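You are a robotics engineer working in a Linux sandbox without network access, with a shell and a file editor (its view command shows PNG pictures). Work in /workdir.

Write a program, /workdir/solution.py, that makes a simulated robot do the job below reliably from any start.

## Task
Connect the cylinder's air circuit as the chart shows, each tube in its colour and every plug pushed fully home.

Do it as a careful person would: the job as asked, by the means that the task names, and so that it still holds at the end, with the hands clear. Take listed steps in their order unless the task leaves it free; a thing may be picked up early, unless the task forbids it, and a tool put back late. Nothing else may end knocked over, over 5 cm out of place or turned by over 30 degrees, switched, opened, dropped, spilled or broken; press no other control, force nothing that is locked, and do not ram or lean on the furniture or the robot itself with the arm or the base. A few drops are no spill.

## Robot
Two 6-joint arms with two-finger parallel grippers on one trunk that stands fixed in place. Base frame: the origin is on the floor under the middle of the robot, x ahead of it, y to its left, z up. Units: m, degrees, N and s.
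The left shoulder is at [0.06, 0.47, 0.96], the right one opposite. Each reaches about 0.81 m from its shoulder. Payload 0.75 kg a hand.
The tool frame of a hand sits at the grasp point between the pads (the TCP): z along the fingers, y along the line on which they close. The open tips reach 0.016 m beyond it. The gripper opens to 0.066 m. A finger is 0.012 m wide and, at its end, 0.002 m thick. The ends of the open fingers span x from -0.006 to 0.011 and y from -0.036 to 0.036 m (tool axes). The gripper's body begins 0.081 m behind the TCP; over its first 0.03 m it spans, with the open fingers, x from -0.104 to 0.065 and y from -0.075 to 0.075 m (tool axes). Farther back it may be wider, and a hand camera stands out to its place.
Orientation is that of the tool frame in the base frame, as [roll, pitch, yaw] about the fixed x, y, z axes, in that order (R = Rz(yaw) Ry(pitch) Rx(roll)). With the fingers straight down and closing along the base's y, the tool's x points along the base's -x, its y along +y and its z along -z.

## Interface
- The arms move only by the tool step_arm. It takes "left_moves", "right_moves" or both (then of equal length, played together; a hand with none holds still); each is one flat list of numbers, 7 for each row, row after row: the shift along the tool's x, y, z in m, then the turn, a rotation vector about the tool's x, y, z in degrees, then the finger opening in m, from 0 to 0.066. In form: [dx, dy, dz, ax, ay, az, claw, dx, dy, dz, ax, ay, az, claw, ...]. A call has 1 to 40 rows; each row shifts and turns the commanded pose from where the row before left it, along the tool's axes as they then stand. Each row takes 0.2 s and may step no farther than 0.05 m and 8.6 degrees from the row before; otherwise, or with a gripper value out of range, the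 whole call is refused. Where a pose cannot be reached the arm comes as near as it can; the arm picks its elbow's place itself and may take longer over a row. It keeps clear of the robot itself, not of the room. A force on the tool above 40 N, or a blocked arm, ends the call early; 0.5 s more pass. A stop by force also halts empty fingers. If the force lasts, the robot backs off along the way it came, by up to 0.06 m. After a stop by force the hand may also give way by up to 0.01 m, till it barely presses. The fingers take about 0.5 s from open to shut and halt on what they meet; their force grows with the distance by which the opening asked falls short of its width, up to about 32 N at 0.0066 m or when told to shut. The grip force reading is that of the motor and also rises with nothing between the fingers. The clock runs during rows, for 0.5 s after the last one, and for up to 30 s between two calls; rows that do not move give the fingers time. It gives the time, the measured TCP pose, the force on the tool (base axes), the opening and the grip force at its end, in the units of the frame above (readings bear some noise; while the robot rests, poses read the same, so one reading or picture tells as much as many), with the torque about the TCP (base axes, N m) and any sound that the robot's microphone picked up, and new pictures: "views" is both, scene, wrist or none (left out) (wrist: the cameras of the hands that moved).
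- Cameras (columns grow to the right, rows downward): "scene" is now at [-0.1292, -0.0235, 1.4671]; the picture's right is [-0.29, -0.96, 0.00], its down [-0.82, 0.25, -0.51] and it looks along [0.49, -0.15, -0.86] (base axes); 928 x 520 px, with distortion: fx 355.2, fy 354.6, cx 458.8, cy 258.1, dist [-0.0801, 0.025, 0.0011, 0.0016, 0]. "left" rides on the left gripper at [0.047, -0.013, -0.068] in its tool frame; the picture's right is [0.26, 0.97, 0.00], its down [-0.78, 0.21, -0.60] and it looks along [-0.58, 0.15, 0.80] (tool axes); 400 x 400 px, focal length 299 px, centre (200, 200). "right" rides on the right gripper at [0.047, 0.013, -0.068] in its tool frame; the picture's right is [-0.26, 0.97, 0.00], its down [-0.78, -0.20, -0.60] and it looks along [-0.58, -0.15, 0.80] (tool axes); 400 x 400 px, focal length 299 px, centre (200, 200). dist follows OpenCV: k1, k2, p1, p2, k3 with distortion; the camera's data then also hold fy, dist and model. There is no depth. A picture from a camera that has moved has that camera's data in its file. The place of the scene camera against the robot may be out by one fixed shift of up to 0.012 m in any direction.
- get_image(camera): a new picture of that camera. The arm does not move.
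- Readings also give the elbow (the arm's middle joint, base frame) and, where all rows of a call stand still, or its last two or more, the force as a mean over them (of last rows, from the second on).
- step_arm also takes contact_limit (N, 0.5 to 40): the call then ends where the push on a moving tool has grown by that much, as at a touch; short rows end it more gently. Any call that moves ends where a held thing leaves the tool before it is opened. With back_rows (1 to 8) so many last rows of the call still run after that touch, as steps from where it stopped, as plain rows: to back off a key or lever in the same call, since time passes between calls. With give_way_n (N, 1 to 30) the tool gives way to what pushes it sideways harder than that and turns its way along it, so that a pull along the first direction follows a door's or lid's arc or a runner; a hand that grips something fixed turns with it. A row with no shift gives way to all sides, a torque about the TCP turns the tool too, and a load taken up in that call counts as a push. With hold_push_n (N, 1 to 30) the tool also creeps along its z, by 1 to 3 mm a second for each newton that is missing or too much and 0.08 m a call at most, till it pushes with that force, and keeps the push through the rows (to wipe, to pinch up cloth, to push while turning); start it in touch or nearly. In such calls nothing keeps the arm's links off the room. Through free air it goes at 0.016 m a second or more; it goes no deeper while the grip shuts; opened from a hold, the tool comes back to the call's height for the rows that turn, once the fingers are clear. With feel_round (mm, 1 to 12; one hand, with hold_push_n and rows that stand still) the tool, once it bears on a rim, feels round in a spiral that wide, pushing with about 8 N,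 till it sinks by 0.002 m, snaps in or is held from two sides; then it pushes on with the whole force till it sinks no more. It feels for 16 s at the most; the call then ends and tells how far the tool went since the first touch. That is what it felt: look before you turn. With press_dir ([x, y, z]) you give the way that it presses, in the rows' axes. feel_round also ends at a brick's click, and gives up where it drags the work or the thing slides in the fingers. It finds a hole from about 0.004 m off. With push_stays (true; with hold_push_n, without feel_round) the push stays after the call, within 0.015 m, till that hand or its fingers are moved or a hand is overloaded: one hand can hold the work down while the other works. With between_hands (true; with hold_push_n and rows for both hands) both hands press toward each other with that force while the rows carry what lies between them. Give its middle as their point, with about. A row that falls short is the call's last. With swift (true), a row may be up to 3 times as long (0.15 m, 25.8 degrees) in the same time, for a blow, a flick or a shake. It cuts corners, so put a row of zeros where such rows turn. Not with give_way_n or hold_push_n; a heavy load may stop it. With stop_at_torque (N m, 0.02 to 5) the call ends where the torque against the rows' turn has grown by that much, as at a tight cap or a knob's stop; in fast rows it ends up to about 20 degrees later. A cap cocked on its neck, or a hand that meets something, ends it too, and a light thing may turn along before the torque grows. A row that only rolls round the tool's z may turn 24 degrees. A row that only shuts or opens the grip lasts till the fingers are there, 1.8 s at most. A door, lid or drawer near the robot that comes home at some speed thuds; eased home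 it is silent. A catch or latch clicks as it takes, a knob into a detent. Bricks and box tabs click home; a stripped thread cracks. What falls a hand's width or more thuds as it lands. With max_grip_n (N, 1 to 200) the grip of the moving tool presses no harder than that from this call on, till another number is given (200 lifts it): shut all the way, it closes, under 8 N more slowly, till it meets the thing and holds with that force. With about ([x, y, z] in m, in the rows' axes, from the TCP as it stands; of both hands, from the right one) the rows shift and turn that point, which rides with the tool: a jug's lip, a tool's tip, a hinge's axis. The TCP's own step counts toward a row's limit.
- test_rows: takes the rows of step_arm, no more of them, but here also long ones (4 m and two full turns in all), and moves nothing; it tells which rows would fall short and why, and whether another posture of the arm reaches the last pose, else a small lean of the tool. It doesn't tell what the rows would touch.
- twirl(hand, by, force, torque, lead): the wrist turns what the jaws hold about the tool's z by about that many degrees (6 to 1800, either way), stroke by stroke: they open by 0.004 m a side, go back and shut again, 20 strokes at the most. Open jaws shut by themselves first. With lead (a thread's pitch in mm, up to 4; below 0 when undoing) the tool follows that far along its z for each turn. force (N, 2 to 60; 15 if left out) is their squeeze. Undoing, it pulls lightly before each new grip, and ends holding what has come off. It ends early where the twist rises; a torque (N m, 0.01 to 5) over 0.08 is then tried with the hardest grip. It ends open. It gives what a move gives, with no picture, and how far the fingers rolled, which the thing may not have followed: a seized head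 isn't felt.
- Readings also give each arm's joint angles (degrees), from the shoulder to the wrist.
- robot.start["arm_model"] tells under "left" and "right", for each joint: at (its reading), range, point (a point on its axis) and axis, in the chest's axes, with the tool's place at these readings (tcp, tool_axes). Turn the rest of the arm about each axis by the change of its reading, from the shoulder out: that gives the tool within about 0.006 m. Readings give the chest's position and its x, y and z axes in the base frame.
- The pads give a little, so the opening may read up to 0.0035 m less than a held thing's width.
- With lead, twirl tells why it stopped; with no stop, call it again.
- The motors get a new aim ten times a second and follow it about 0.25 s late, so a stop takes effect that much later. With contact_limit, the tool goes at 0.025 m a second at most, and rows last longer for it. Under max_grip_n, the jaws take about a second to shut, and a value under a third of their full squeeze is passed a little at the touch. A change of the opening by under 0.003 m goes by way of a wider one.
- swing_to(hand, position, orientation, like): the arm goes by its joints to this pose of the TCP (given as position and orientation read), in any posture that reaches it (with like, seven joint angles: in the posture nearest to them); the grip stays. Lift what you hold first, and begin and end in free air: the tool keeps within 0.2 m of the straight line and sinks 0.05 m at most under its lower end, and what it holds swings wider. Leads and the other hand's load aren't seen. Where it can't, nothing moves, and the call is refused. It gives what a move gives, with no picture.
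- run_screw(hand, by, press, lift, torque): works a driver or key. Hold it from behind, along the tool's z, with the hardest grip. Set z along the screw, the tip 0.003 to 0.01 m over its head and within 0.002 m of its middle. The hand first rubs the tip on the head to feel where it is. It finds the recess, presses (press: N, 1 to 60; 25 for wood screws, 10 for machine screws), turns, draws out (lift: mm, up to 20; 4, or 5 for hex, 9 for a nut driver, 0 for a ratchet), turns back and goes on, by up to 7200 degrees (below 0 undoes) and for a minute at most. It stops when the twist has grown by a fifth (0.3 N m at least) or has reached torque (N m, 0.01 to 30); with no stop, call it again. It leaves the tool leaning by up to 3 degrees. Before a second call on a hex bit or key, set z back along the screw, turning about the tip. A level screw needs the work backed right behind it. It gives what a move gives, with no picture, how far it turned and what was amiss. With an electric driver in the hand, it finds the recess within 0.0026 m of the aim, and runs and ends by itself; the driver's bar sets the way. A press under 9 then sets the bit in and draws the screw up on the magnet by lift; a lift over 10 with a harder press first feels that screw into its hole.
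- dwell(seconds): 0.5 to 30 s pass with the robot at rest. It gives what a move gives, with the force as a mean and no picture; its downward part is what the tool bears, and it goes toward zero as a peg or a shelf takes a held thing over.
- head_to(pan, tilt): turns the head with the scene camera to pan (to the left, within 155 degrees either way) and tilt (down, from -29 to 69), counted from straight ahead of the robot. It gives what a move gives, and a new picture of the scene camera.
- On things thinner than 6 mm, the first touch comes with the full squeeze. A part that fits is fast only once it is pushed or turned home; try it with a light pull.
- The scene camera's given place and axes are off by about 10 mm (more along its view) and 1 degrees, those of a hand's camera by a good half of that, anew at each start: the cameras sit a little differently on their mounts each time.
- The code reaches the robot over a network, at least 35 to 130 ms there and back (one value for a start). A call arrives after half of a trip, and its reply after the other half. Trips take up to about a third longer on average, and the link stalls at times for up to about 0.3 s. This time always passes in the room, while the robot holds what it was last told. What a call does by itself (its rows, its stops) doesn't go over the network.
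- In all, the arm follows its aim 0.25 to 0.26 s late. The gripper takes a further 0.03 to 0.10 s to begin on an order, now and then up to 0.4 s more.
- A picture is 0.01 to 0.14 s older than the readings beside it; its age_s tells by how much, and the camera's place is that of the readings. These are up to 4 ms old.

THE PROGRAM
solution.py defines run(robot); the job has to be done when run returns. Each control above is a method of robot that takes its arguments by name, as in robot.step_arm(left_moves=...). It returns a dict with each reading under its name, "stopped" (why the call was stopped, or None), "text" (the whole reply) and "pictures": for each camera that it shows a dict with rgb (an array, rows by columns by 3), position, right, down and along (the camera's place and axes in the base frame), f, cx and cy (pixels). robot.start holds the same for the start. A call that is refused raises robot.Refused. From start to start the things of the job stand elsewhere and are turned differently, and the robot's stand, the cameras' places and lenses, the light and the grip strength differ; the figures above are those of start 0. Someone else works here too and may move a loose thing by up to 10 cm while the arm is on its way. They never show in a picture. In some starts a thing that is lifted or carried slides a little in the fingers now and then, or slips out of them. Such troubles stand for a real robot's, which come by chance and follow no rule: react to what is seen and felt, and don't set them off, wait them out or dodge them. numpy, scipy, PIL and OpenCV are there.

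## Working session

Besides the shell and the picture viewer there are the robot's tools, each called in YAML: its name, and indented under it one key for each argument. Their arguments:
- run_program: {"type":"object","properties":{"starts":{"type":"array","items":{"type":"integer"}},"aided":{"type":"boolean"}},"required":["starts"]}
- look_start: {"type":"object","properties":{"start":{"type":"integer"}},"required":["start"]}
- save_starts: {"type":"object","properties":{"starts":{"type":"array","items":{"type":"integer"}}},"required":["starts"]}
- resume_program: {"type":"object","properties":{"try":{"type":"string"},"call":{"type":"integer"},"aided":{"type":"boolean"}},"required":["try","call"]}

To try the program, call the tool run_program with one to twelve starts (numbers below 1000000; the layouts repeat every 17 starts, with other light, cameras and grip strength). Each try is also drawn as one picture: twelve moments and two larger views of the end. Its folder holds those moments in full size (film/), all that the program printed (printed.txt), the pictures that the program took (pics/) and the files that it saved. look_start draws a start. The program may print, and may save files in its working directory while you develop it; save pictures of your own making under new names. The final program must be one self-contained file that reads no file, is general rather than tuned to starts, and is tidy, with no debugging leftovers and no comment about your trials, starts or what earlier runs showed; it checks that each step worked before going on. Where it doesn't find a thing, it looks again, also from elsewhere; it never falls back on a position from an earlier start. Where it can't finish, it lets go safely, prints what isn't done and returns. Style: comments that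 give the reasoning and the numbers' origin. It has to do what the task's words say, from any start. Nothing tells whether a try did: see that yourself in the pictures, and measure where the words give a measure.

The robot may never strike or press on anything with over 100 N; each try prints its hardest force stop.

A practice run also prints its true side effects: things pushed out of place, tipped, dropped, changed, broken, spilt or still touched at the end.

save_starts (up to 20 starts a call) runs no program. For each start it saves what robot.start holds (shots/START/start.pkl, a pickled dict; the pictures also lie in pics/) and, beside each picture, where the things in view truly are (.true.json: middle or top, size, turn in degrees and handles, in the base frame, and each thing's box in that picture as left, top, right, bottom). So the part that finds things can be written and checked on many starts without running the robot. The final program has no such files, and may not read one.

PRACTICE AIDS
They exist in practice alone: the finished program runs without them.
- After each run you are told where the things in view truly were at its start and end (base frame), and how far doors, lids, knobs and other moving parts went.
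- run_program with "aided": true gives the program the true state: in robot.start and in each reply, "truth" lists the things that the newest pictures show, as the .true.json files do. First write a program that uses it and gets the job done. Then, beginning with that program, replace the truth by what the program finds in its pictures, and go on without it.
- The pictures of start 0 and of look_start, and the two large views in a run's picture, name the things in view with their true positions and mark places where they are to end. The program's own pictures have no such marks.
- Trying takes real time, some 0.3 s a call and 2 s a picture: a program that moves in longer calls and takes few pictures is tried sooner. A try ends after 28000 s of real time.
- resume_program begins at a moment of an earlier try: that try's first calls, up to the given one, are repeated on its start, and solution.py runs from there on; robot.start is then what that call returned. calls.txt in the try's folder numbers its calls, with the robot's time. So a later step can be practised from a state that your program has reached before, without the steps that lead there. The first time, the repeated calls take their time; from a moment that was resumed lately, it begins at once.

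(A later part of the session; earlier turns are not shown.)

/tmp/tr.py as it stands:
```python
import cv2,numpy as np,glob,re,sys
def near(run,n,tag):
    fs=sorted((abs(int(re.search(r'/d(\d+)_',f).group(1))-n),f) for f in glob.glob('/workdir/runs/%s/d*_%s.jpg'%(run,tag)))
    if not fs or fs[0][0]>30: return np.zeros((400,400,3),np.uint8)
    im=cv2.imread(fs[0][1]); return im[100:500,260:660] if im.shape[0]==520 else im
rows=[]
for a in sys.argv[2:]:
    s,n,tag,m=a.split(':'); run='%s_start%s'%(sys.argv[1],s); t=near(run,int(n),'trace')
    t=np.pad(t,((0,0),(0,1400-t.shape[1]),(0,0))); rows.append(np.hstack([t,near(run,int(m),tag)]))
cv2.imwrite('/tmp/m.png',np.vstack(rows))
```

```bash
cd /workdir && cat dev/parts/50_hand.py
```

```text
# ---------------------------------------------------------------------------------------------------- The hands

# A port in clear view matches 0.35 to 0.7; what is no port matches up to 0.2.
NO_PORT, LEAST_PORT = 0.2, 0.27
# From right above, a port lies on the picture's border. So it is measured from behind and beside, where it shows
# whole next to the plug. A tube may hang in the way, so each attempt looks from another place and settles for
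# a poorer match. As (behind, outward, above, least match), for the plug's tip.
LOOKOUTS = ((0.035, 0.013, 0.018, 0.38), (0.045, -0.016, 0.026, 0.33),
            (0.03, 0.022, 0.014, 0.3), (0.05, 0, 0.03, LEAST_PORT))
# Both arms reach this point with ease, and a plug that hangs there is above all that stands on the board.
MEETING_POINT = np.array([0.33, 0, 0.88])
# The finger gap reads 0 mm on nothing, 1 to 3 on a tube, about 5 on a stem, 11.5 on a sleeve and 13.5 on a nut.
EMPTY_GAP, TUBE_GAP, SLEEVE_GAP, WIDEST_GAP = 0.0005, 0.003, 0.0102, 0.0145


class Hand(Arm):
    """An arm with its camera, and what it can do with a plug."""

    def __init__(self, robot, hand):
        super().__init__(robot, hand)
        self.outward = 1 if hand == "left" else -1
        given = View(robot.start["pictures"][hand])
        self.camera_place, self.camera_axes = (given.place - self.place) @ self.axes, self.axes.T @ given.axes
        # How far the camera truly sits from its given place, and the single estimates of that.
        self.shift, self.shifts = np.zeros(3), [camera_shift(given, self.place, self.axes, self.gap)]
        # How the board appears to this arm in its plugging posture: shifted by `offset`, turned by `tilt`.
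        self.offset, self.tilt = np.zeros(3), NO_TURN
        # The held plug in the tool frame, and how it was grasped.
        self.held, self.grasp = None, None
        # The camera judges distance worst. This is how much farther off it puts a port than it is, as found by feel.
        self.overshoot = 0.0

    def look(self, tilt=NO_TURN):
        """A new view, with a known error of the hand's orientation taken out. It also tells where the hand now is."""
        view = View(self.robot.get_image(camera=self.hand)["pictures"][self.hand])
        self.axes = view.axes @ self.camera_axes.T
        self.place = view.place - self.axes @ self.camera_place
        self.joints = with_wrist_fixed(self.hand, self.joints, self.place)
        if not self.held and len(self.shifts) < 12:
            # Something dark behind a fingertip spoils an estimate, so the one that most others agree with is taken.
            self.shifts.append(camera_shift(view, self.place, self.axes, self.gap))
            self.shift = min(self.shifts, key=lambda one: sum(min(distance(one, o), 0.002) for o in self.shifts))
            dbg('  shift', mm(self.shifts[-1]), mm(self.shift)) #D
        view.place = self.place + tilt.T @ (view.place + view.axes @ self.shift - self.place)
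        view.axes = tilt.T @ view.axes
        return view

    def carry(self, bench, place, axes, height=0.0, step=0.04, **options):
        """Up, across and down to a pose, crossing at `height` or as much higher as clears the bench by 0.02 m."""
        def is_clear(joints):
            return bench.clearance(self.hand, *forward(self.hand, joints)[:2], self.opening) > 0.02

        def plan():
            goal = inverse(self.hand, place, axes, self.joints)
            if goal is None:
                return None
            for level in (height or min(self.place[2], place[2])) + np.arange(0, 0.25, 0.02):
                up = self.path_to(at_height(self.place, max(self.place[2], level)), self.joints, self.joints, step)
                across = self.path_to(at_height(place, max(place[2], level)), goal, up[-1], step)
                if all(map(is_clear, up[-1:] + across[:-1])):
                    break
            return up + across + self.path_to(place, goal, across[-1], ROW_SHIFT / 2)

        return self.pursue(plan, **options)

    def park(self, bench):
        """Out of the scene camera's way, and of the other arm's."""
        place, axes = np.array([0.3, 0.5 * self.outward, 1.1]), leaning(-30 * self.outward, 10)
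        if distance(self.place, place) > 0.03:
            # Down among the plugs there is no room to open wide.
            if self.place[2] > 0.9:
                self.opening = WIDE_OPEN
            if bench:
                self.carry(bench, place, axes, 1.0, 0.048)
            self.swing(inverse(self.hand, place, axes))
            self.set_fingers(WIDE_OPEN)

    def study_fingers(self, openings):
        """Looks at the empty fingers at these openings, and so in front of different things. Gives the last view."""
        for opening in openings:
            self.set_fingers(opening, rows=2)
            view = self.look()
        return view

    def survey(self, bench):
        """Learns where this arm's readings put the board, from nearly its plugging posture. True if it is seen."""
        # Three ports fit any pose; only more than that are a check.
        centre, most = bench.origin + BOARD_MIDDLE, 3
        self.study_fingers((0.045, 0.025))
        for turn in (0, 15, -15):
            azimuth = self.azimuth_to(centre) + turn
            self.carry(bench, centre - heading(azimuth) * 0.17 + UP * 0.13, leaning(azimuth, 25))
            view = self.study_fingers((WIDE_OPEN,) if turn else (0.025, 0.045, WIDE_OPEN))
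            origin, tilt, _ = fit_board(view, bench.origin, self.place, 0.012, 1.5)
            origin, tilt, count = refine_board(view, origin, tilt, self.place)
            dbg('survey', self.hand, 'shift', mm(self.shift), mm(origin - bench.origin), deg(tilt), count) #D
            dbg_pic(view, 'survey', [self.place + tilt @ (origin + p - self.place) for p in PORTS.values()]) #D
            if count > most and distance(origin, bench.origin) < 0.05:
                self.offset, self.tilt, most = origin - bench.origin, tilt, count
            if most > 5:
                break
        return most > 3

    def look_over(self, bench, spot, far=0.24):
        """A view of the bench round a spot, in the board's frame, from as steeply above as this arm reaches."""
        azimuth = self.azimuth_to(spot)
        # The camera looks 36 degrees farther ahead than the fingers point.
        poses = [(spot - leaning(azimuth, lean + 36)[:, 2] * far, leaning(azimuth, lean)) for lean in (5, 12, 19, 26)]
        self.carry(bench, *next((pose for pose in poses if within_reach(self.hand, *pose)), poses[-1]))
        view = self.look(self.tilt)
        view.place = view.place - self.offset
        return view

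    def look_round(self, bench, spot):
        """Like look_over, but from so far that the whole board shows, by which the view is made exact; or None."""
        view = self.look_over(bench, spot, 0.36)
        view.fill_in(self.study_fingers((0.0,)))
        self.park(bench)
        origin, turn, match = fit_board(view, bench.origin, view.place, 0.012, 2)
        dbg('  round', mm(origin - bench.origin), deg(turn), '%.2f' % match) #D
        view.place, view.axes = view.place + bench.origin - origin, turn.T @ view.axes
        # The board matches about 0.6, and less the more of its ports are plugged.
        return view if match > 0.35 else None

    def see_lying(self, bench, colour, expected, within):
        """The plug that lies within this distance of an expected one, as this hand sees it; or None."""
        view = self.look()
        plug = find_near(view, colour, bench, expected, within, UP)
        if plug:
            # A finger that hides part of the sleeve makes it look thin, and so too far off.
            ray = unit(plug.middle - view.place)
            beyond = (plug.middle - expected.middle) @ ray
            if beyond > 0.7 * within:
                return Plug(plug.middle - ray * beyond, plug.tip)
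        return plug

    def see_held(self, view, colour, tilt=NO_TURN):
        """Finds the plug between the fingers anew, as it may have slid. False if none is there."""
        axes = tilt.T @ self.axes
        expected = Plug(self.place + axes @ self.held.middle, axes @ self.held.tip)
        for shift, turn in ((0.002, 4), (0.006, 10)):
            plug, match = fit_plug(view, colour, expected, shift, turn)
            dbg('  held %.2f gap %.4f' % (match, self.gap), seat_text(Plug((plug.middle - self.place) @ axes, plug.tip @ axes))) #D
            if match > 0.3:
                self.held = Plug((plug.middle - self.place) @ axes, plug.tip @ axes)
                return True
        dbg_pic(view, 'notheld') #D
        return False

    def grip(self, colour, grasp, lift):
        """Shuts the fingers, lifts, and checks that they hold the plug. Lets go if they do not."""
        self.grasp, self.held = grasp, seat(grasp.slant, grasp.flipped)
        self.set_fingers(0.0)
        holds = (EMPTY_GAP if grasp.along else SLEEVE_GAP) < self.gap < WIDEST_GAP
        if holds and lift:
            holds = self.follow([self.nearby(self.place + UP * lift)])
        # Held by its stem or tube, a plug is only fetched out, and need not be measured.
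        if holds and (grasp.along or self.see_held(self.look(), colour)):
            return True
        dbg('  missed, gap', self.gap) #D
        self.let_go()
        return False

    def let_go(self):
        """Opens the fingers, no wider than for a grasp, and draws them back."""
        self.held = None
        self.set_fingers(GRASP_OPENING)
        self.draw_back()

    def draw_back(self):
        """Draws the fingers back along themselves, then up."""
        back = self.place - self.axes[:, 2] * 0.035 + UP * 0.01
        self.follow([self.nearby(back), self.nearby(back + UP * 0.04)])

    def inspect(self, bench, colour, plug, grasp):
        """Looks at a lying plug from above its grasp; gives it as this hand sees it, or None."""
        place, axes = grasp_pose(plug, grasp._replace(along=0))
        self.opening = 0.05
        if not self.carry(bench, place + UP * 0.07, axes, 0.95):
            return None
        # The errors of the scene camera and of this arm's readings may add up to 0.035 m.
        return self.see_lying(bench, colour, plug, 0.035)

    def pick(self, bench, colour, plug, grasp):
        """Takes up a plug that this hand has inspected. False, with the hand empty, if that fails."""
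        def pose(plug, grasp):
            # Following a tip that is raised by more than 5 degrees would bring the gripper's motor down on the table.
            tip = unit(heading(bearing(plug.tip)) + UP * np.clip(plug.tip[2], -0.26, 0.09))
            return grasp_pose(Plug(plug.middle, tip), grasp)

        # The fingers are wider open for the close look, so as not to hide the sleeve.
        self.opening = 0.033
        place, axes = pose(plug, grasp._replace(along=0))
        arrived = self.carry(bench, place + UP * 0.022, axes, place[2] + 0.07, 0.025)
        plug = arrived and self.see_lying(bench, colour, plug, 0.015)
        if not plug:
            return False
        self.opening, place = grasp.opening, pose(plug, grasp)[0]
        heights = (0.009,)
        if grasp.opening < GRASP_OPENING:
            self.set_fingers(grasp.opening)
            heights = (0.02, 0.009)
        return self.reach_down(place, [UP * height for height in heights]) and self.grip(colour, grasp, 0.025)

    def reach_down(self, place, stops):
        """Lowers the open fingers round a thing, by way of these stops off `place`. If they miss, draws back."""
        if not self.reply["stopped"] and all(self.settle(place + stop, 0.001, 0.003) for stop in stops):
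            self.follow([self.nearby(place)], press=0)
            if self.place[2] > place[2] + 0.001 and self.force[2] < 8:
                self.follow([self.nearby(place)], press=2)
        dbg('  down', mm(self.place - place), self.force) #D
        # Any higher, and the fingertips would not reach the thing's axis: they have landed on something.
        if self.place[2] > place[2] + 0.007 or self.reply["stopped"]:
            self.draw_back()
            return False
        # Fingers that bear hard on the table would jam in shutting.
        if self.force[2] > 10:
            self.follow([self.nearby(self.place + UP * 0.001)], press=0)
        return True

    def drag(self, bench, colour, grasp, drag):
        """Takes a tube by a free stretch and carries that off, so that its plug comes out into the open."""
        place, axes = grasp_pose(grip_on_tube(bench, drag.stretch), grasp)
        self.opening, views = 0.05, []
        # Two looks, from either side, show how high the tube runs as well as where.
        for aside in (-0.02, 0.02):
            if not self.carry(bench, place + axes @ [0.02, aside, -0.055], axes, 0 if views else 0.98):
                return
            views.append(self.look())
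        shift, match = fit_stretch(views, colour, drag.stretch + self.offset)
        dbg('  stretch', mm(shift), '%.2f' % match) #D
        dbg_pic(views[0], 'stretchA', drag.stretch + self.offset + shift, drag.stretch + self.offset); dbg_pic(views[1], 'stretchB', drag.stretch + self.offset + shift, drag.stretch + self.offset) #D
        self.opening = GRASP_OPENING
        # A tube that is found matches about 0.5.
        if match < 0.3 or not self.reach_down(place + self.offset + shift, np.outer([-0.04, -0.012], axes[:, 2])):
            return
        self.set_fingers(0.0)
        dbg('  shut', self.gap) #D
        for pose in drag.poses:
            # Friction alone changes the force by up to 25 N; more means that the plug is caught.
            if self.gap < EMPTY_GAP or not self.carry(bench, *pose, press=0, contact_limit=30):
                break
            dbg('  dragged', self.gap, mm(self.place - pose[0]), self.force) #D
            dbg_scene('dragged') #D
        self.let_go()

    def see_upright(self, bench, colour, plug, azimuth, within, steady):
        """A plug that hangs or stands near this one, or None. It may swing, so it is seen twice within `steady`."""
        for look in range(6):
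            view, before = self.look(self.tilt), plug
            plug = find_near(view, colour, bench, before, max(within / (1 + look), 0.015), heading(azimuth))
            if not plug or angle_between(plug.tip, -UP) > 45:
                return None
            if look and distance(plug.middle, before.middle) < steady:
                break
            self.wait(0.8)
        return plug

    def take_upright(self, bench, colour, plug, azimuth, slant, stages):
        """Grips a plug that hangs or stands tip down. `stages` are (distance to look from, how far off it may be)."""
        ahead = heading(azimuth)
        for stage, (short, within) in enumerate(stages):
            axes = leaning(azimuth, slant + np.degrees(np.arcsin(-plug.tip @ ahead)))
            place, axes = plug.middle - axes @ seat(slant).middle + (UP * 0.3 - ahead) * short, self.tilt @ axes
            arrived = self.travel(place, axes, 0.015) if stage else self.carry(bench, place, axes)
            plug = arrived and self.see_upright(bench, colour, plug, azimuth, within, 0.002 + short / 20)
            if not plug:
                return False
        place = plug.middle - self.tilt.T @ self.axes @ seat(slant).middle
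        return self.settle(place, 0.001, 0.001) and self.grip(colour, Grasp(0, self.hand, slant), 0)

    def to_tip(self, axes):
        """From the TCP to the held plug's tip, when the tool's axes read so."""
        return self.tilt.T @ axes @ (self.held.middle + self.held.tip * TIP)

    def tip_place(self):
        return self.place + self.to_tip(self.axes)

    def slant(self):
        return np.degrees(np.arctan2(self.held.tip[0], self.held.tip[2]))

    def holds_well(self):
        """Whether the plug still sits so that it can be plugged in: within 8 degrees of the ways that are planned."""
        return self.gap > 0.008 and self.slant() < max(PLUGGING_SLANTS) + 8 and abs(self.held.tip[1]) < 0.14

    def plugging_axes(self, azimuth, dip=0):
        """Tool axes with the held plug pointing down, or the hand dipped from that by some degrees."""
        return self.tilt @ leaning(azimuth, self.slant() - dip)

    def hang(self, bench, point):
        """Lifts the whole tube, brings its free plug to hang at this point, and lets its swinging die down."""
        place, azimuth = hanging_pose(self.hand, point)
        done = self.carry(bench, place, self.plugging_axes(azimuth), 1.15)
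        self.wait(2)
        return done

    def take_over(self, bench, colour, giver):
        """Takes the free plug of the tube that the other hand holds, in mid-air, and then the whole tube."""
        azimuth, stages = self.azimuth_to(MEETING_POINT), ((0.13, 0.12), (0.04, 0.03), (0, 0.02))
        if not giver.hang(bench, MEETING_POINT):
            return False
        if not self.take_upright(bench, colour, Plug(MEETING_POINT, -UP), azimuth, 53, stages):
            return False
        # The hands now change heights, so that the plug which is let go already hangs from its tube.
        if self.travel(at_height(self.place - heading(azimuth) * 0.08, 1.17), self.axes):
            giver.travel(at_height(giver.place, 0.925), giver.axes)
        if self.gap < TUBE_GAP:
            self.let_go()
            return False
        giver.let_go()
        giver.park(bench)
        return True

    def lay_tail(self, bench, site, port):
        """Sets the tube's free plug down beyond a site, from where it then trails toward the port."""
        midway = at_height(0.45 * landing(site) + 0.55 * port, 0.96)
        axes = self.plugging_axes(self.azimuth_to(midway))
        return self.hang(bench, over_landing(site)) and self.travel(midway, axes, 0.015)

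    def lay_at(self, bench, site, grasp, height):
        """Lowers the held plug onto a site. It comes from behind, so that its tube trails. True if it got there."""
        place, axes = grasp_pose(site, grasp)
        starts = [place - site.tip * back + UP * (0.07 + back / 2) for back in (0.1, 0.05, 0)]
        above = next((point for point in starts if within_reach(self.hand, point, axes)), starts[-1])
        if not (self.carry(bench, above, axes, height) and self.travel(place + UP * 0.02, axes)):
            return False
        self.follow([self.nearby(place + UP * 0.004)])
        return True

    def put_down(self, bench, anchor, ways):
        """Lays the held plug where it is well grasped in one of these ways, or else where this hand gets it again."""
        way = Way(0, self.hand, self.grasp.slant, self.grasp.flipped)
        for wanted in (ways, ways_of(self.hand, CARRYING_WAYS)):
            _, site = laying_site(bench, resting_sites(bench, anchor, wanted), way) or (0, None)
            dbg('  put down', site and (mm(site.middle - bench.origin)[:2], round(bearing(site.tip))), self.gap) #D
            # A loose tube is lifted clear of the board; one that is plugged in would not reach so high.
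            if site and self.gap > EMPTY_GAP and self.lay_at(bench, site, Grasp(*way), 0.88 if anchor else 1.1):
                break
        self.let_go()

    def lookout(self, bench, name, azimuth, step, row):
        """Place of the held plug's tip, and dip of the hand, to see a port from a `step` off it (ahead, left, up).

        The tip keeps above whatever stands there. As far as the arm allows, the hand dips until the port
        is `row` pixels inside the picture, whose middle is row 200 at a focal length of 299.
        """
        point = bench.port(name) + rot_z(azimuth) @ step
        point[2] = max(point[2], bench.height(point, 0.012) + 0.006)
        point, port, chosen = point + self.offset, bench.port(name) + self.offset, 0
        for dip in range(0, 19, 3):
            axes = self.plugging_axes(azimuth, dip)
            place, chosen_axes = point - self.to_tip(axes), self.tilt.T @ axes
            if not within_reach(self.hand, place, axes):
                break
            chosen, camera = dip, place + chosen_axes @ (self.camera_place + self.camera_axes @ self.shift)
            _, down, along = (port - camera) @ chosen_axes @ self.camera_axes
            if down / along > (row - 200) / 299:
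                break
        return point, chosen

    def move_tip(self, azimuth, target, dip):
        """Brings the held plug's tip to a place close by, pointing straight down but for the hand's dip."""
        def plan():
            turn = np.cross(self.tilt.T @ self.axes @ self.held.tip, rot_z(azimuth) @ rot_y(dip) @ -UP)
            return [self.nearby(target - rot_about(turn) @ self.to_tip(self.axes), turn)]

        return self.pursue(plan)

    def see_port(self, bench, colour, name, spread, depth, best):
        """Looks at the held plug and the port, and corrects the board's offset by it. Gives the best match so far."""
        view, expected = self.look(self.tilt), bench.port(name) + self.offset
        if not self.see_held(view, colour, self.tilt):
            return best
        port, match = fit_port(view, expected, spread, depth, name)
        dbg_state(self, 'port', port, view, name=name, match=match, expected=expected, colour=colour) #D
        dbg('  port', name, '%.2f' % match, mm(port - bench.port(name) - self.offset), 'tip', mm(self.tip_place() - port), 'tilt', (mm(self.tilt.T @ self.axes @ self.held.tip)[:2] * 0.057).round(1)) #D
        dbg_pic(view, 'port' + name, [port + heading(a) * 0.0075 for a in range(0, 360, 30)], [self.tip_place()]) #D
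        if match < LEAST_PORT:
            return best
        # A partly hidden port still shows its direction well, but not its distance.
        best, ray = max(best, match), unit(port - view.place)
        trust = ((match - NO_PORT) / (best - NO_PORT)) ** 2
        self.offset = port - bench.port(name) - ray * (ray @ (port - expected)) * (1 - trust)
        return best

    def insert(self, bench, colour, name):
        """Pushes the held plug into a port, which is then plugged or doubtful, and lets go. Else it keeps the plug."""
        azimuth, best = approach(bench, self.hand, name, max(self.grasp.slant, self.slant() - 5)), 0
        for behind, aside, above, least in LOOKOUTS:
            if azimuth is None or not self.holds_well():
                return
            point, dip = self.lookout(bench, name, azimuth, [-behind, aside * self.outward, above], 50)
            axes = self.plugging_axes(azimuth, dip)
            if not self.carry(bench, point - self.to_tip(axes), axes, 0.86):
                return
            # From the survey's posture to this one, the arm's error may have changed by 20 mm.
            best = self.see_port(bench, colour, name, *((0.004, 0.006) if best else (0.013, 0.01)), best)
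            closer = self.lookout(bench, name, azimuth, [-0.018, aside * self.outward, 0.007], 32)
            if not (best and self.holds_well() and self.move_tip(azimuth, *closer)):
                continue
            best = self.see_port(bench, colour, name, 0.002, 0.004, best)
            if best < least or not self.move_tip(azimuth, bench.port(name) + self.offset + UP * 0.006, 0):
                continue
            self.see_port(bench, colour, name, 0.0015, 0.0002, best)
            # A plug that has slipped out of the fingers here may have been left standing in the port.
            if (self.find_bore(bench.port(name) + self.offset) and self.push_home()) or self.gap < TUBE_GAP:
                dbg_state(self, 'seated', bench.port(name) + self.offset) #D
                (bench.plugged if self.snapped else bench.doubtful).add(name)
                self.let_go()
                return

    def find_bore(self, port):
        """From just above a port, lowers the held plug's stem into its bore. If it misses, rises and gives False."""
        sight = rot_z(bearing(self.axes[:, 2]))
        port = port - sight[:, 0] * self.overshoot
        place, self.snapped = port - self.to_tip(self.axes), False
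        self.settle(place + UP * 0.004)
        dbg('  settled', mm(self.tip_place() - port)) #D
        self.follow([self.nearby(place - UP * 0.006)], press=0)
        dbg('  touch', mm(self.tip_place() - port), self.force) #D
        dbg_state(self, 'touch', port) #D
        touch = (self.tip_place() - port)[2]
        if touch > -0.004:
            self.feel_round()
            dbg('  felt', mm(self.tip_place() - port), self.force, (self.reply['stopped'] or '')[28:60]) #D
        # In the bore, the tip reads within 1 mm to the side and, as the arm yields, 2.5 +- 2 mm ahead. What
        # sinks three or four times as far out has slid down beside the port.
        ahead, aside, height = (self.tip_place() - port) @ sight
        sunk, centred = height < max(touch, -0.001) - 0.003, abs(ahead - 0.0025) < 0.007 and abs(aside) < 0.005
        if self.snapped or (sunk and centred):
            return True
        # A stem slides off the collar on the side where it was set down. The bore's mouth forgives about 3 mm.
        if not centred:
            self.overshoot = np.clip(self.overshoot + 0.002 * ahead / np.hypot(ahead, aside), -0.003, 0.003)
            dbg('  overshoot', mm(self.overshoot)) #D
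        return not self.draw_up()

    def draw_up(self):
        """Pulls the held plug up, rocking it, until its stem is clear of a bore. False if it stays fast."""
        lever, low = self.to_tip(self.axes), self.place[2]
        for force in (3, 6, 9, 12):
            self.bear(-force, lever, 6)
            dbg('  pull', force, mm(self.place[2] - low), (self.force @ rot_z(bearing(self.axes[:, 2]))).round(1)) #D
            if self.place[2] > low + STEM:
                self.resume()
                self.follow([self.nearby(at_height(self.place, low + 0.045))])
                if not self.command_known:
                    self.swing(self.wanted)
                return True
        return False

    def push_home(self):
        """Pushes the held plug, which stands in a bore, until it snaps; else draws it out. True if it stays in."""
        lever = self.to_tip(self.axes)
        z0 = self.place.copy() #D

        def push(*steps):
            for force, sway in steps:
                if not self.snapped:
                    self.bear(force, lever, sway)
                    dbg('  bear', force, sway, mm((self.place - z0) @ rot_z(bearing(self.axes[:, 2]))), (self.force @ rot_z(bearing(self.axes[:, 2]))).round(1)) #D

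        # The latch takes about 10 N. A plug that needs more is bound by a side force, which swaying frees.
        # Above 18 N it starts to slide in the fingers, so that is kept for one that will not come out either.
        push((9, 0), (12, 0), (12, 9), (15, 9), (18, 9))
        if not self.snapped and self.draw_up():
            return False
        push((12, 9), (17, 9), (22, 6))
        self.bear(0, lever)
        self.resume()
        return True

    def push_again(self, bench, colour, name, slant):
        """Grips a doubtful plug where it stands. If it now snaps, or again cannot be drawn out, it is home."""
        plug = Plug(bench.seated(name).middle + self.offset + UP * 0.002, -UP)
        azimuth = approach(bench, self.hand, name, slant)
        self.opening, self.snapped = GRASP_OPENING, False
        if not self.take_upright(bench, colour, plug, azimuth, slant, ((0.035, 0.02), (0.01, 0.012))):
            return
        if self.push_home():
            bench.plugged.add(name)
            self.let_go()
        else:
            self.insert(bench, colour, name)
```

```bash
cd /workdir && cat dev/parts/60_job.py; cat dev/tr.py; cat dev/exp/drop.py; cat dev/devhooks.py
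```

```text
# ---------------------------------------------------------------------------------------------------- The job

# What may be a plug, and the doubt of it, which counts like a cost. Below SURE there is none to speak of.
Sighting = namedtuple("Sighting", "doubt plug")
SURE, HOPELESS = 6, 75
Move = namedtuple("Move", "cost kind sighting grasp ways route drag", defaults=(None,))
# Each further handling is a further chance of a slip, and weighs more than an awkward grasp.
EFFORT = {"plug in": 0, "hand over": 5, "lay down": 9, "drag": 10}
# A plug on the board may lie at any height, which leaves its place unsure among the parts and the seated plugs.
ON_BOARD = 5
# A tube takes two steps if all goes well.
MOST_STEPS = 40


class Job:
    """Decides on each next step from new pictures, and has the hands carry it out."""

    def __init__(self, robot):
        self.robot = robot
        self.hands = {side: Hand(robot, side) for side in SHOULDER}
        self.bench, self.scene_shift, self.scene_turn = None, np.zeros(3), NO_TURN
        # The moves made so far, the plugs as the hands' cameras saw them, and the places where those saw none.
        self.tried, self.inspected, self.absent = [], [], []
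        # For each colour, where its plugs lay before the present tube was taken up.
        self.lay_before = {colour: [] for colour in COLOURS}

    def park(self):
        for hand in self.hands.values():
            hand.park(self.bench)

    def scene(self):
        """A view of the whole bench. The chart stands loose, so it is found anew each time."""
        self.park()
        view = View(self.robot.get_image(camera="scene")["pictures"]["scene"], self.scene_shift, self.scene_turn)
        match, *chart = find_chart(view, self.bench.origin)
        dbg('chart %.2f' % match, mm(chart[0] - self.bench.origin), chart[1], *['%s %.2f' % (n + '*' * (n in self.bench.plugged), stands_in(view, self.bench, n)) for n in PORTS]) #D
        # Its thin lines match about 0.4.
        if match > 0.2:
            self.bench.chart, self.bench.chart_yaw = chart
        self.bench.lying = [plug for colour in COLOURS for doubt, plug in self.sightings(view, colour) if not doubt]
        return view

    def views(self):
        """The scene camera's view and then, for as long as more are asked for, the hands' views from either side."""
        yield self.scene()
        for hand in self.hands.values():
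            for aside in (0.05, 0.28):
                yield hand.look_over(self.bench, self.bench.origin + BOARD_MIDDLE + [0.01, aside * hand.outward, 0])
            hand.park(self.bench)

    def survey(self):
        """Finds board and chart, and brings the three cameras into agreement about them. True if that worked."""
        self.park()
        for pan, tilt in ((0, 48), (8, 42), (-8, 54)):
            view = View(self.robot.head_to(pan=pan, tilt=tilt)["pictures"]["scene"])
            # The board is looked for wherever both arms could work on it.
            origin = find_marked(view, BOARD_MARKS, (0.25, 0.65), (-0.35, 0.3), PORT_TOP, [0])[1]
            origin, turn, match = fit_board(view, origin, view.place, 0.008, 0.8)
            if match > 0.5:
                break
        else:
            return False
        # The board is level and of known height, so what the fit says otherwise is the camera's error.
        given, shift, origin = view.axes, UP * (PORT_TOP - origin[2]), at_height(origin, PORT_TOP)
        view.axes, view.place = turn.T @ given, view.place + shift
        _, chart, yaw = find_chart(view, origin)
        self.bench = Bench(origin, chart, yaw)
        for hand in self.hands.values():
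            if not hand.survey(self.bench):
                return False
            hand.park(self.bench)
        # The two arms together know better where the board is than the scene camera does.
        error = np.mean([hand.offset for hand in self.hands.values()], 0) * [1, 1, 0]
        self.bench = Bench(origin + error, chart + error, yaw)
        for hand in self.hands.values():
            hand.offset -= error
        self.scene_shift, self.scene_turn = (shift + error) @ given, given.T @ view.axes
        dbg('bench', self.bench.origin.round(3), 'scene error', mm(error), [mm(h.offset) for h in self.hands.values()]) #D
        return True

    def sightings(self, view, colour):
        """The six likeliest lying plugs of a colour on this bench."""
        bench, found = self.bench, []
        for match, plug in find_lying(view, colour, bench):
            if match < 0.45 or np.any(np.abs(plug.middle - bench.origin - [0.03, 0.04, 0])[:2] > [0.29, 0.55]):
                continue
            # A bend of tube matches better from close by, and where it arches over the board.
            if view.pixel_size(plug.middle) < 0.0015:
                beyond_doubt = 0.9
            else:
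                beyond_doubt = 0.8 if bench.height(plug.middle) > TABLE else 0.64
            doubt = 90 * max(beyond_doubt - match, 0) + 30 * sum(distance(plug.middle, p) < 0.012 for p in self.absent)
            tip = next((seen.tip for seen in reversed(self.inspected) if lie_alike(seen, plug)), plug.tip)
            if doubt < HOPELESS and len(found) < 6:
                found.append(Sighting(doubt, Plug(plug.middle, tip)))
        dbg_pic(view, 'scene_' + colour, [p.middle + p.tip * d for c, p in found for d in (0, 0.02) if c < SURE], [p.middle for c, p in found if c >= SURE]) #D
        return found

    def without_loose_tube(self, view, colour, anchor, found):
        """These sightings without the plugs of the other tube of their colour, which is still loose.

        Those lie as they lay. If they have been moved, a line of colour still joins them to each other better
        than to the port. Unless both are thus known, the rest count by how well they are joined to the port.
        """
        sure = np.array([doubt < SURE for doubt, _ in found])
        loose = np.array([any(lie_alike(plug, old) for old in self.lay_before[colour]) for _, plug in found])
        gaps = gaps_between(view, colour, [self.bench.port(anchor) + UP * 0.02] + [sleeve_of(p) for _, p in found])
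        if (loose & sure).sum() < 2:
            to_mate = np.where(sure & ~np.eye(len(found), dtype=bool), gaps[1:, 1:], np.inf).min(1)
            loose |= to_mate < gaps[0, 1:]
        weight = 6 if (loose & sure).sum() < 2 else 0
        dbg('  loose', *['%.1f (%d,%d) %s %d;' % (c, *mm(p.middle - self.bench.origin)[:2], 'L' * int(l), g) for (c, p), l, g in zip(found, loose, gaps[0, 1:])]) #D
        return [Sighting(doubt + weight * gap, plug)
                for (doubt, plug), gap, is_loose in zip(found, gaps[0, 1:], loose) if not is_loose]

    def next_plugs(self, view, colour, anchor):
        """The sightings that can be the next plug: any of its colour, or with an `anchor`, that tube's other end."""
        bench, found = self.bench, self.sightings(view, colour)
        if not anchor:
            return found
        if found and sum(c == colour and name not in bench.plugged for name, c in PORT_COLOUR.items()) > 1:
            found = self.without_loose_tube(view, colour, anchor, found)
        # Pulled straight, a tube reaches 0.06 m farther than it lies by itself.
        return [seen for seen in found if distance(seen.plug.middle, bench.port(anchor)) < TETHER + 0.06]

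    def moves(self, sightings, ports):
        """All that can be done next with one of these plugs: plug it in, hand its tube over, or lay it elsewhere."""
        bench, anchor, found = self.bench, self.bench.anchor(ports), []
        lifts = [(seen, way, best_grasp(bench, seen.plug, [way], tight=True))
                 for seen, way in product(sightings, CARRYING_WAYS)]

        def add(kind, seen, grasp, ways, route, site_cost=0):
            cost = EFFORT[kind] + seen.doubt + grasp.cost + route.cost + site_cost
            cost += ON_BOARD * (bench.height(seen.plug.middle) > TABLE)
            found.append(Move(cost, kind, seen, grasp, ways, route))

        for route in routes(bench, ports):
            kinds = {"plug in": route.ways}
            if not anchor:
                kinds["hand over"] = [way for way in LIFTING_WAYS if way.hand != route.hand]
            for seen, (kind, ways) in product(sightings, kinds.items()):
                if grasp := best_grasp(bench, seen.plug, ways):
                    add(kind, seen, grasp, ways, route)
            sites = resting_sites(bench, anchor, route.ways)
            laying = {way: laying_site(bench, sites, way) for way in CARRYING_WAYS}
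            for seen, way, grasp in lifts:
                if grasp and laying[way]:
                    add("lay down", seen, grasp, [way], route, laying[way][0])
        return found

    def drags(self, course, misses, finished, ports):
        """The moves that take a traced tube by a free stretch, the nearer to its end the better."""
        bench, anchor, found = self.bench, self.bench.anchor(ports), []
        for route in sorted(routes(bench, ports))[:1]:
            sites = resting_sites(bench, anchor, plugging_ways(bench, route.port))
            # Gripped within 0.12 m of a seated plug, a tube could hardly be moved.
            for i, hand in product(range(int(0.12 / TRACE_STEP), len(course) - 3, 3), SHOULDER):
                near, length = slice(i - 3, i + 4), i * TRACE_STEP
                # A finger that gets into the loop of a finished tube may tear it out.
                room = np.linalg.norm(np.concatenate([course[:i - 5], course[i + 6:], *finished]) - course[i], axis=1)
                doubt = 2 * misses[near].sum() + 600 * max(0.03 - room.min(), 0) + 15 * (TUBE_LENGTH - length)
                if doubt < 15 and (plan := best_drag(bench, anchor, length, course[near], hand, sites)):
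                    cost, grasp, poses = plan
                    seen, drag = Sighting(doubt, grip_on_tube(bench, course[near])), Drag(course[near], poses)
                    found.append(Move(EFFORT["drag"] + doubt + cost, "drag", seen, grasp, CARRYING_WAYS, route, drag))
                    dbg('  option', i, hand, 'miss %.1f room %d cost %.1f' % (misses[near].sum(), room.min() * 1000, found[-1].cost)) #D
        return found

    def with_trace(self, moves, view, colour, ports):
        """These moves and the drags, once the tube is traced from its seated plug or from one that is seen lying."""
        bench, anchor = self.bench, self.bench.anchor(ports)
        known = [bench.seated(anchor)] if anchor else [plug for doubt, plug in self.sightings(view, colour) if not doubt]
        # A tube that may be in at both ends is not pulled at.
        if not known or any(shows_plugged(view, bench, name) for name in set(ports) - bench.plugged):
            return moves
        plug = known[len(self.tried) % len(known)]
        spot = at_height((plug.middle + bench.origin + BOARD_MIDDLE) / 2, PORT_TOP)
        views = [view, *filter(None, [hand.look_round(bench, spot) for hand in self.hands.values()])]
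        course, misses = trace_tube(views, colour, bench, plug)
        finished = [trace_tube(views, its_colour, bench, bench.seated(its_ports[0]))[0]
                    for its_colour, *its_ports in CIRCUIT if set(its_ports) <= bench.plugged]
        dbg_trace(views, bench, colour, plug, course, misses, finished) #D
        if anchor:
            # What lies far from the tube's end is hardly its plug.
            moves = [move._replace(cost=move.cost + 15 * (distance(move.sighting.plug.middle, course[-1]) > 0.09))
                     for move in moves]
        return moves + self.drags(course, misses, finished, ports)

    def rank(self, move):
        """A move's cost. What has been tried, and has not brought the plug home, gives way; most at one place."""
        return move.cost + sum(
            1 + 4 * lie_alike(old.sighting.plug, move.sighting.plug) for old in self.tried
            if (old.kind, old.grasp.hand, old.route.port) == (move.kind, move.grasp.hand, move.route.port))

    def choose(self, colour, ports):
        """The best next move for a tube, or None. Looks from further places until that move's plug is beyond doubt."""
        anchor, views, moves, move = self.bench.anchor(ports), [], [], None
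        for view in self.views():
            sightings = self.next_plugs(view, colour, anchor)
            dbg('scene', colour, *['%.1f (%d,%d) %d;' % (c, *mm(p.middle - self.bench.origin)[:2], bearing(p.tip)) for c, p in sightings]) #D
            if not anchor:
                self.lay_before[colour] = (self.lay_before[colour] if views else []) + [plug for _, plug in sightings]
            views.append(view)
            moves += self.moves(sightings, ports) if sightings else []
            move = min(moves, key=self.rank, default=None)
            if move and move.sighting.doubt < SURE:
                break
        self.park()
        # A plug that the scene camera shows plainly, and that is not hard to get, needs no trace.
        if len(views) > 1 or self.rank(move) > EFFORT["drag"] + 3:
            moves = self.with_trace(moves, views[0], colour, ports)
        return min(moves, key=self.rank, default=None)

    def take(self, move, colour):
        """Has the move's hand look closely at the plug and pick it up. True if it then holds it."""
        bench, picker, plug = self.bench, self.hands[move.grasp.hand], move.sighting.plug
        seen = picker.inspect(bench, colour, plug, move.grasp)
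        if not seen:
            self.absent.append(plug.middle)
            return False
        # The scene camera tells best how far the plug lies from the board, the hand's camera how it is turned.
        inspected = Plug(plug.middle, heading(bearing(seen.tip)))
        self.inspected.append(inspected)
        grasp = best_grasp(bench, inspected, ways_of(picker.hand, move.ways), tight=move.kind == "lay down")
        if not grasp and angle_between(inspected.tip, plug.tip) < 5:
            grasp = move.grasp
        dbg('  grasp', grasp and tuple(grasp[1:])) #D
        if not grasp:
            return False
        if not picker.pick(bench, colour, seen, grasp):
            bench.missed.append((inspected, grasp))
            return False
        return True

    def make(self, move, colour):
        """Carries out a move as far as it goes well. A plug that is only to be laid down stays in the hand."""
        bench, route, hand = self.bench, move.route, self.hands[move.route.hand]
        self.tried.append(move)
        if move.kind == "drag":
            self.hands[move.grasp.hand].drag(bench, colour, move.grasp, move.drag)
            return
        if not self.take(move, colour) or move.kind == "lay down":
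            return
        if move.kind == "hand over" and not hand.take_over(bench, colour, self.hands[move.grasp.hand]):
            return
        if not route.site or hand.lay_tail(bench, route.site, bench.port(route.port)):
            hand.insert(bench, colour, route.port)

    def empty_hands(self, ports, ways):
        """Lays a plug that is still held where it is well grasped in one of these ways."""
        for hand in self.hands.values():
            if hand.held:
                hand.put_down(self.bench, self.bench.anchor(ports), ways)

    def settle_doubt(self, colour, ports, name):
        """Has the nearer hand try the plug that may stand in a port."""
        bench = self.bench
        bench.doubtful.discard(name)
        bench.plugged.discard(name)
        ways = plugging_ways(bench, name)
        dbg('RECHECK', name, ways[:1]) #D
        if ways:
            way = min(ways, key=lambda way: way.cost + 10 * distance(bench.port(name), SHOULDER[way.hand]))
            self.park()
            self.hands[way.hand].push_again(bench, colour, name, way.slant)
            self.empty_hands(ports, ways)

    def advance(self, colour, ports):
        """One step toward connecting a tube. It begins and ends with empty hands."""
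        bench = self.bench
        self.empty_hands(ports, CARRYING_WAYS)
        if doubted := [name for name in ports if name in bench.doubtful]:
            self.settle_doubt(colour, ports, doubted[0])
        elif move := self.choose(colour, ports):
            dbg('MOVE', colour, move.kind, move.route.hand, move.route.port, '%.1f' % move.cost, tuple(move.grasp[1:]), mm(move.sighting.plug.middle - bench.origin), move.route.site and (mm(move.route.site.middle - bench.origin)[:2], round(bearing(move.route.site.tip)))) #D
            self.make(move, colour)
            self.empty_hands(ports, move.route.ways)
        else:
            # A plug that lies nowhere may already stand in its port.
            view = self.scene()
            bench.doubtful |= {name for name in set(ports) - bench.plugged if shows_plugged(view, bench, name)}

    def check_pops(self, ports):
        """After a pop, doubts the plugs that no longer show in their ports, or else those of the handled tube."""
        if any(hand.popped for hand in self.hands.values()):
            bench, view = self.bench, self.scene()
            missing = {name for name in bench.plugged if not shows_plugged(view, bench, name)}
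            bench.doubtful |= missing or bench.plugged & set(ports)
            for hand in self.hands.values():
                hand.popped = False

    def unfinished(self):
        return [tube for tube in CIRCUIT if not set(tube[1:]) <= self.bench.plugged - self.bench.doubtful]

    def connect_all(self):
        """Works on the first tube that is not done, until each is done or has used up its steps."""
        steps = dict.fromkeys(CIRCUIT, 0)
        while tubes := [tube for tube in self.unfinished() if steps[tube] < MOST_STEPS]:
            colour, *ports = tubes[0]
            steps[tubes[0]] += 1
            try:
                self.advance(colour, ports)
                self.check_pops(ports)
            except Exception as error:
                import traceback; dbg('!! EXC', traceback.format_exc()) #D
                # The next step starts from new pictures, so one that breaks off need not end the job.
                print(f"A step with the {colour} tube broke off: {error}")

    def withdraw(self):
        """Leaves the hands open, empty and clear of the bench."""
        for hand in self.hands.values():
            if hand.held:
                hand.let_go()
        self.park()


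def run(robot):
    job = Job(robot)
    if not any(job.survey() for _ in range(2)):
        job.withdraw()
        print("Not done: the board was not found, so no tube is connected.")
        return
    job.connect_all()
    job.withdraw()
    for colour, *ports in job.unfinished():
        print(f"Not done: the {colour} tube between {ports[0]} and {ports[1]}.")
import sys,re,time; sys.path.insert(0,'/workdir/dev'); from lib import *
ns={}; load_parts(ns); globals().update({k:v for k,v in ns.items() if not k.startswith('__')})
ns['dbg']=lambda *a:None; ns['dbg_pic']=lambda *a:None; ns['mm']=mm
def load(f):
    d=pickle.load(open(f,'rb')); V=[]
    for v in d['views']:
        a=v['axes']; V.append(View(dict(rgb=cv2.imdecode(v['png'],1),position=v['place'],right=a[:,0],down=a[:,1],along=a[:,2],f=v['focal'][0],fy=v['focal'][1],cx=v['centre'][0]+.5,cy=v['centre'][1]+.5,dist=v['distortion'])))
    bench=Bench(*d['bench']); plug=Plug(*d['plug'])
    anchor=next((n for n in bench.plugged if distance(bench.seated(n).middle,plug.middle)<1e-4),None)
    ports=next(t[1:] for t in CIRCUIT if (anchor in t[1:] if anchor else t[0]==d['colour'] and not set(t[1:])&bench.plugged))
    c='/tmp/cache_'+f.replace('/','_')
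    if not os.path.exists(c):
        pickle.dump((trace_tube(V,d['colour'],bench,plug),[trace_tube(V,k,bench,bench.seated(a))[0] for k,a,b in CIRCUIT if {a,b}<=bench.plugged]),open(c,'wb'))
    (course,misses),fin=pickle.load(open(c,'rb'))
    return dict(V=V,bench=bench,plug=plug,anchor=anchor,ports=ports,course=course,misses=misses,fin=fin,colour=d['colour'],truth=d['truth'])
def case(s,n,run='031'): return load('runs/%s_start%d/t%04d.pkl'%(run,s,n))
# stress: the second plug of each tube is dropped once at a random place; some whole tubes too
DBG_SCENES=False; MOST_STEPS=13
RND=np.random.default_rng(start_no()); DROPPED=set(); _insert=Hand.insert
def insert(self,bench,colour,name):
    ports=[t[1:] for t in CIRCUIT if name in t[1:]][0]; anchor=bench.anchor(ports); key=(ports,bool(anchor))
    if key not in DROPPED and RND.random()<(1 if anchor else 0.25):
        DROPPED.add(key)
        for _ in range(200):
            c=bench.port(anchor) if anchor else bench.origin+BOARD_MIDDLE
            p=at_height(c+heading(RND.uniform(0,360))*RND.uniform(0.03,0.27),RND.uniform(0.85,0.9) if anchor else 0.95)
            axes=self.plugging_axes(self.azimuth_to(p))
            if within_reach(self.hand,p,axes) and bench.clearance(self.hand,p,axes,0.03)>0.025 and p[0]>0.27 and bench.height(p,0.03)<0.83:
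                self.carry(bench,p,axes,0.9); dbg('DROP',name,mm(p-bench.origin)); self.let_go(); return
    _insert(self,bench,colour,name)
Hand.insert=insert
_drag=Hand.drag
def drag(self,*a):
    global DBG_SCENES
    DBG_SCENES=True
    try: _drag(self,*a)
    finally: DBG_SCENES=False
Hand.drag=drag

# ---- development only ----
import pickle, time, os
LOG=[]
def near(r,name,p):
    c=[t for t in r.get('truth',[]) if t['name']==name]
    return min(c,key=lambda t:np.linalg.norm(np.array(t['centre'])-p)) if c else None
def plugs(r,col): return [(t['centre'],t.get('yaw'),t.get('tilt')) for t in r.get('truth',[]) if t['name']==col+' tube plug']
def said(r): return [l for l in r['text'].split('\n') if not l.startswith(('left','right','chest','head','t:'))]
def mm(v): return (np.asarray(v)*1000).round(1)
class Spy:
    """logs every call"""
    def __init__(s,robot): s._r=robot; s.start=robot.start; s.Refused=robot.Refused; s.n=0; s.log=[]
    def __getattr__(s,name):
        f=getattr(s._r,name)
        def g(**kw):
            r=f(**kw); s.n+=1; s.last=r
            if kw.get('camera')=='scene': s.truth_scene=r.get('truth') or []
            s.log.append((s.n,name,kw,{k:v for k,v in r.items() if k!='pictures'}))
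            if r.get('stopped') and 'it sank' not in r['stopped']: dbg('!!',name,'t',r.get('t'),'stopped:',r['stopped'],[ (r[h+'_position'],r[h+'_force'],r[h+'_joint angles']) for h in ('left','right') if h+'_moves' in kw])
            for l in r['text'].split('\n'):
                if l.startswith('heard') or 'out of reach' in l: dbg('  ',l)
            return r
        return g
    def dump(s): pickle.dump(s.log,open('log.pkl','wb')); pickle.dump(STATES,open('states.pkl','wb'))
M14S=[(.481,-.074),(.478,-.057),(.442,-.009),(.425,.069),(.469,.039),(.39,-.018),(.388,-.09),(.378,-.085),(.37,-.005),(.37,-.084),(.46,-.005),(.424,.052),(.378,-.067),(.487,-.106),(.436,-.082),(.363,-.129),(.382,.077)]
def start_no(): return int(os.getcwd().split('start')[-1].split('_')[0])
PICS=[]
def snap(robot,cam,tag,A=None):
    r=robot.get_image(camera=cam); p=r['pictures'][cam]
    PICS.append(dict(tag=tag,cam=cam,pic=p,truth=r.get('truth'),place=None if A is None else A.place,axes=None if A is None else A.axes,gap=None if A is None else A.gap)); return r
def dump_pics():
    for p in PICS:
        if 'rgb' in p['pic']: p['pic']=dict(p['pic']); p['pic']['png']=cv2.imencode('.png',p['pic'].pop('rgb'))[1]
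    pickle.dump(PICS,open('pics.pkl','wb'))
ROBOT=None; _LOGF=None
def dbg(*a):
    global _LOGF
    if _LOGF is None: _LOGF=open('dbg.txt','w')
    print('%3d'%ROBOT.n,*a,file=_LOGF,flush=True)
def deg(R): return np.degrees(cv2.Rodrigues(R)[0].ravel()).round(1)
def seat_text(p):
    m,t=p; below=np.array([-abs(t[2])*np.sign(t[0])*np.sign(t[2]),0,abs(t[0])])
    return 'ahead %.1f deep %.1f y %.1f slant %.0f side %.0f'%(1000*(m@t-(FINGERTIP@t).max()),1000*((FINGERTIP@below).max()-m@below),m[1]*1000,np.degrees(np.arctan2(t[0],t[2])),np.degrees(t[1]))
def dbg_pic(view,tag,a=(),b=()):
    im=np.ascontiguousarray(np.clip(view.rgb,0,255).astype(np.uint8)[...,::-1])
    for pts,col in((a,(0,255,0)),(b,(255,0,255))):
        for u in view.project(np.array(pts).reshape(-1,3)):
            if np.all(np.abs(u)<5000): cv2.circle(im,tuple(np.round(u*8).astype(int)),10,col,-1,cv2.LINE_AA,3)
    cv2.imwrite('d%03d_%s.jpg'%(ROBOT.n,tag),im,[1,92])
def dbg_scene(tag):
    if DBG_SCENES: dbg_pic(View(ROBOT.get_image(camera='scene')['pictures']['scene']),tag)
def dbg_seated(h,bench,colour,name):
    if DBG_SCENES:
        v=h.look(h.tilt); h.see_held(v,colour,h.tilt); dbg('  seated tip',mm(h.tip_place()-bench.port(name)-h.offset)); dbg_pic(v,'seated'+name,[h.tip_place()],[bench.port(name)+h.offset])
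def dbg_touch(h,bench,colour,name):
    if DBG_SCENES:
        v=h.look(h.tilt); h.see_held(v,colour,h.tilt); p,m=fit_port(v,bench.port(name)+h.offset,0.002,0.003); t=h.tip_place()
        ray=p-v.place; q=v.place+ray*(t[2]-v.place[2])/ray[2]
        dbg('  at touch: port %.2f'%m,mm(p-bench.port(name)-h.offset),'tip-port',mm(t-p),'tip-port on plane',mm(t-q)); dbg_pic(v,'touch'+name,[p+heading(a)*0.0075 for a in range(0,360,30)],[t])
def dbg_trace(views,bench,colour,plug,course,misses,finished):
    P=[np.array(t['centre']) for t in ROBOT.truth_scene if t['name']==colour+' tube plug']
    dbg('  trace miss %.1f'%misses.sum(),'end',mm(course[-1]-bench.origin),'to true plug',mm(min([distance(p,course[-1]) for p in P],default=0)))
    ims=[]
    for v in views:
        im=np.ascontiguousarray(np.clip(v.rgb,0,255).astype(np.uint8)[...,::-1]); k=2 if im.shape[1]>500 else 1
        im=cv2.resize(im,None,fx=k,fy=k,interpolation=cv2.INTER_CUBIC)
        for pts,col in[(course,(0,255,0))]+[(f,(255,255,0)) for f in finished]:
            for u in v.project(pts):
                if np.all(np.abs(u)<5000): cv2.circle(im,tuple(np.round(((u+.5)*k-.5)*8).astype(int)),9,col,-1,cv2.LINE_AA,3)
        ims.append(im[280:680,620:1220] if k==2 else im)
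    cv2.imwrite('d%03d_trace.jpg'%ROBOT.n,np.hstack(ims),[1,92])
    pickle.dump(dict(views=[dict(place=v.place,axes=v.axes,focal=v.focal,centre=v.centre,distortion=v.distortion,png=cv2.imencode('.png',np.clip(v.rgb,0,255).astype(np.uint8))[1]) for v in views],bench=(bench.origin,bench.chart,bench.chart_yaw,bench.plugged),colour=colour,plug=tuple(plug),truth=P),open('t%04d.pkl'%ROBOT.n,'wb'))
DBG_SCENES=False
STATES=[]
def dbg_state(h,tag,port,view=None,**kw):
    if 'truth' not in ROBOT.start: return
    if view is None: ROBOT.get_image(camera=h.hand)
    r=ROBOT.last; p=dict(r['pictures'][h.hand]); p['png']=cv2.imencode('.png',p.pop('rgb'))[1]
    STATES.append(dict(tag=tag,n=ROBOT.n,hand=h.hand,pic=p,truth=r.get('truth'),port=port,held=h.held and tuple(h.held),tilt=h.tilt,shift=h.shift,place=h.place,axes=h.axes,gap=h.gap,camera=(h.camera_place,h.camera_axes),snapped=h.snapped,**kw))
_run=run
def run(robot):
    global ROBOT
    ROBOT=Spy(robot)
    try: MAIN(ROBOT)
    finally: ROBOT.dump()
MAIN=_run
```

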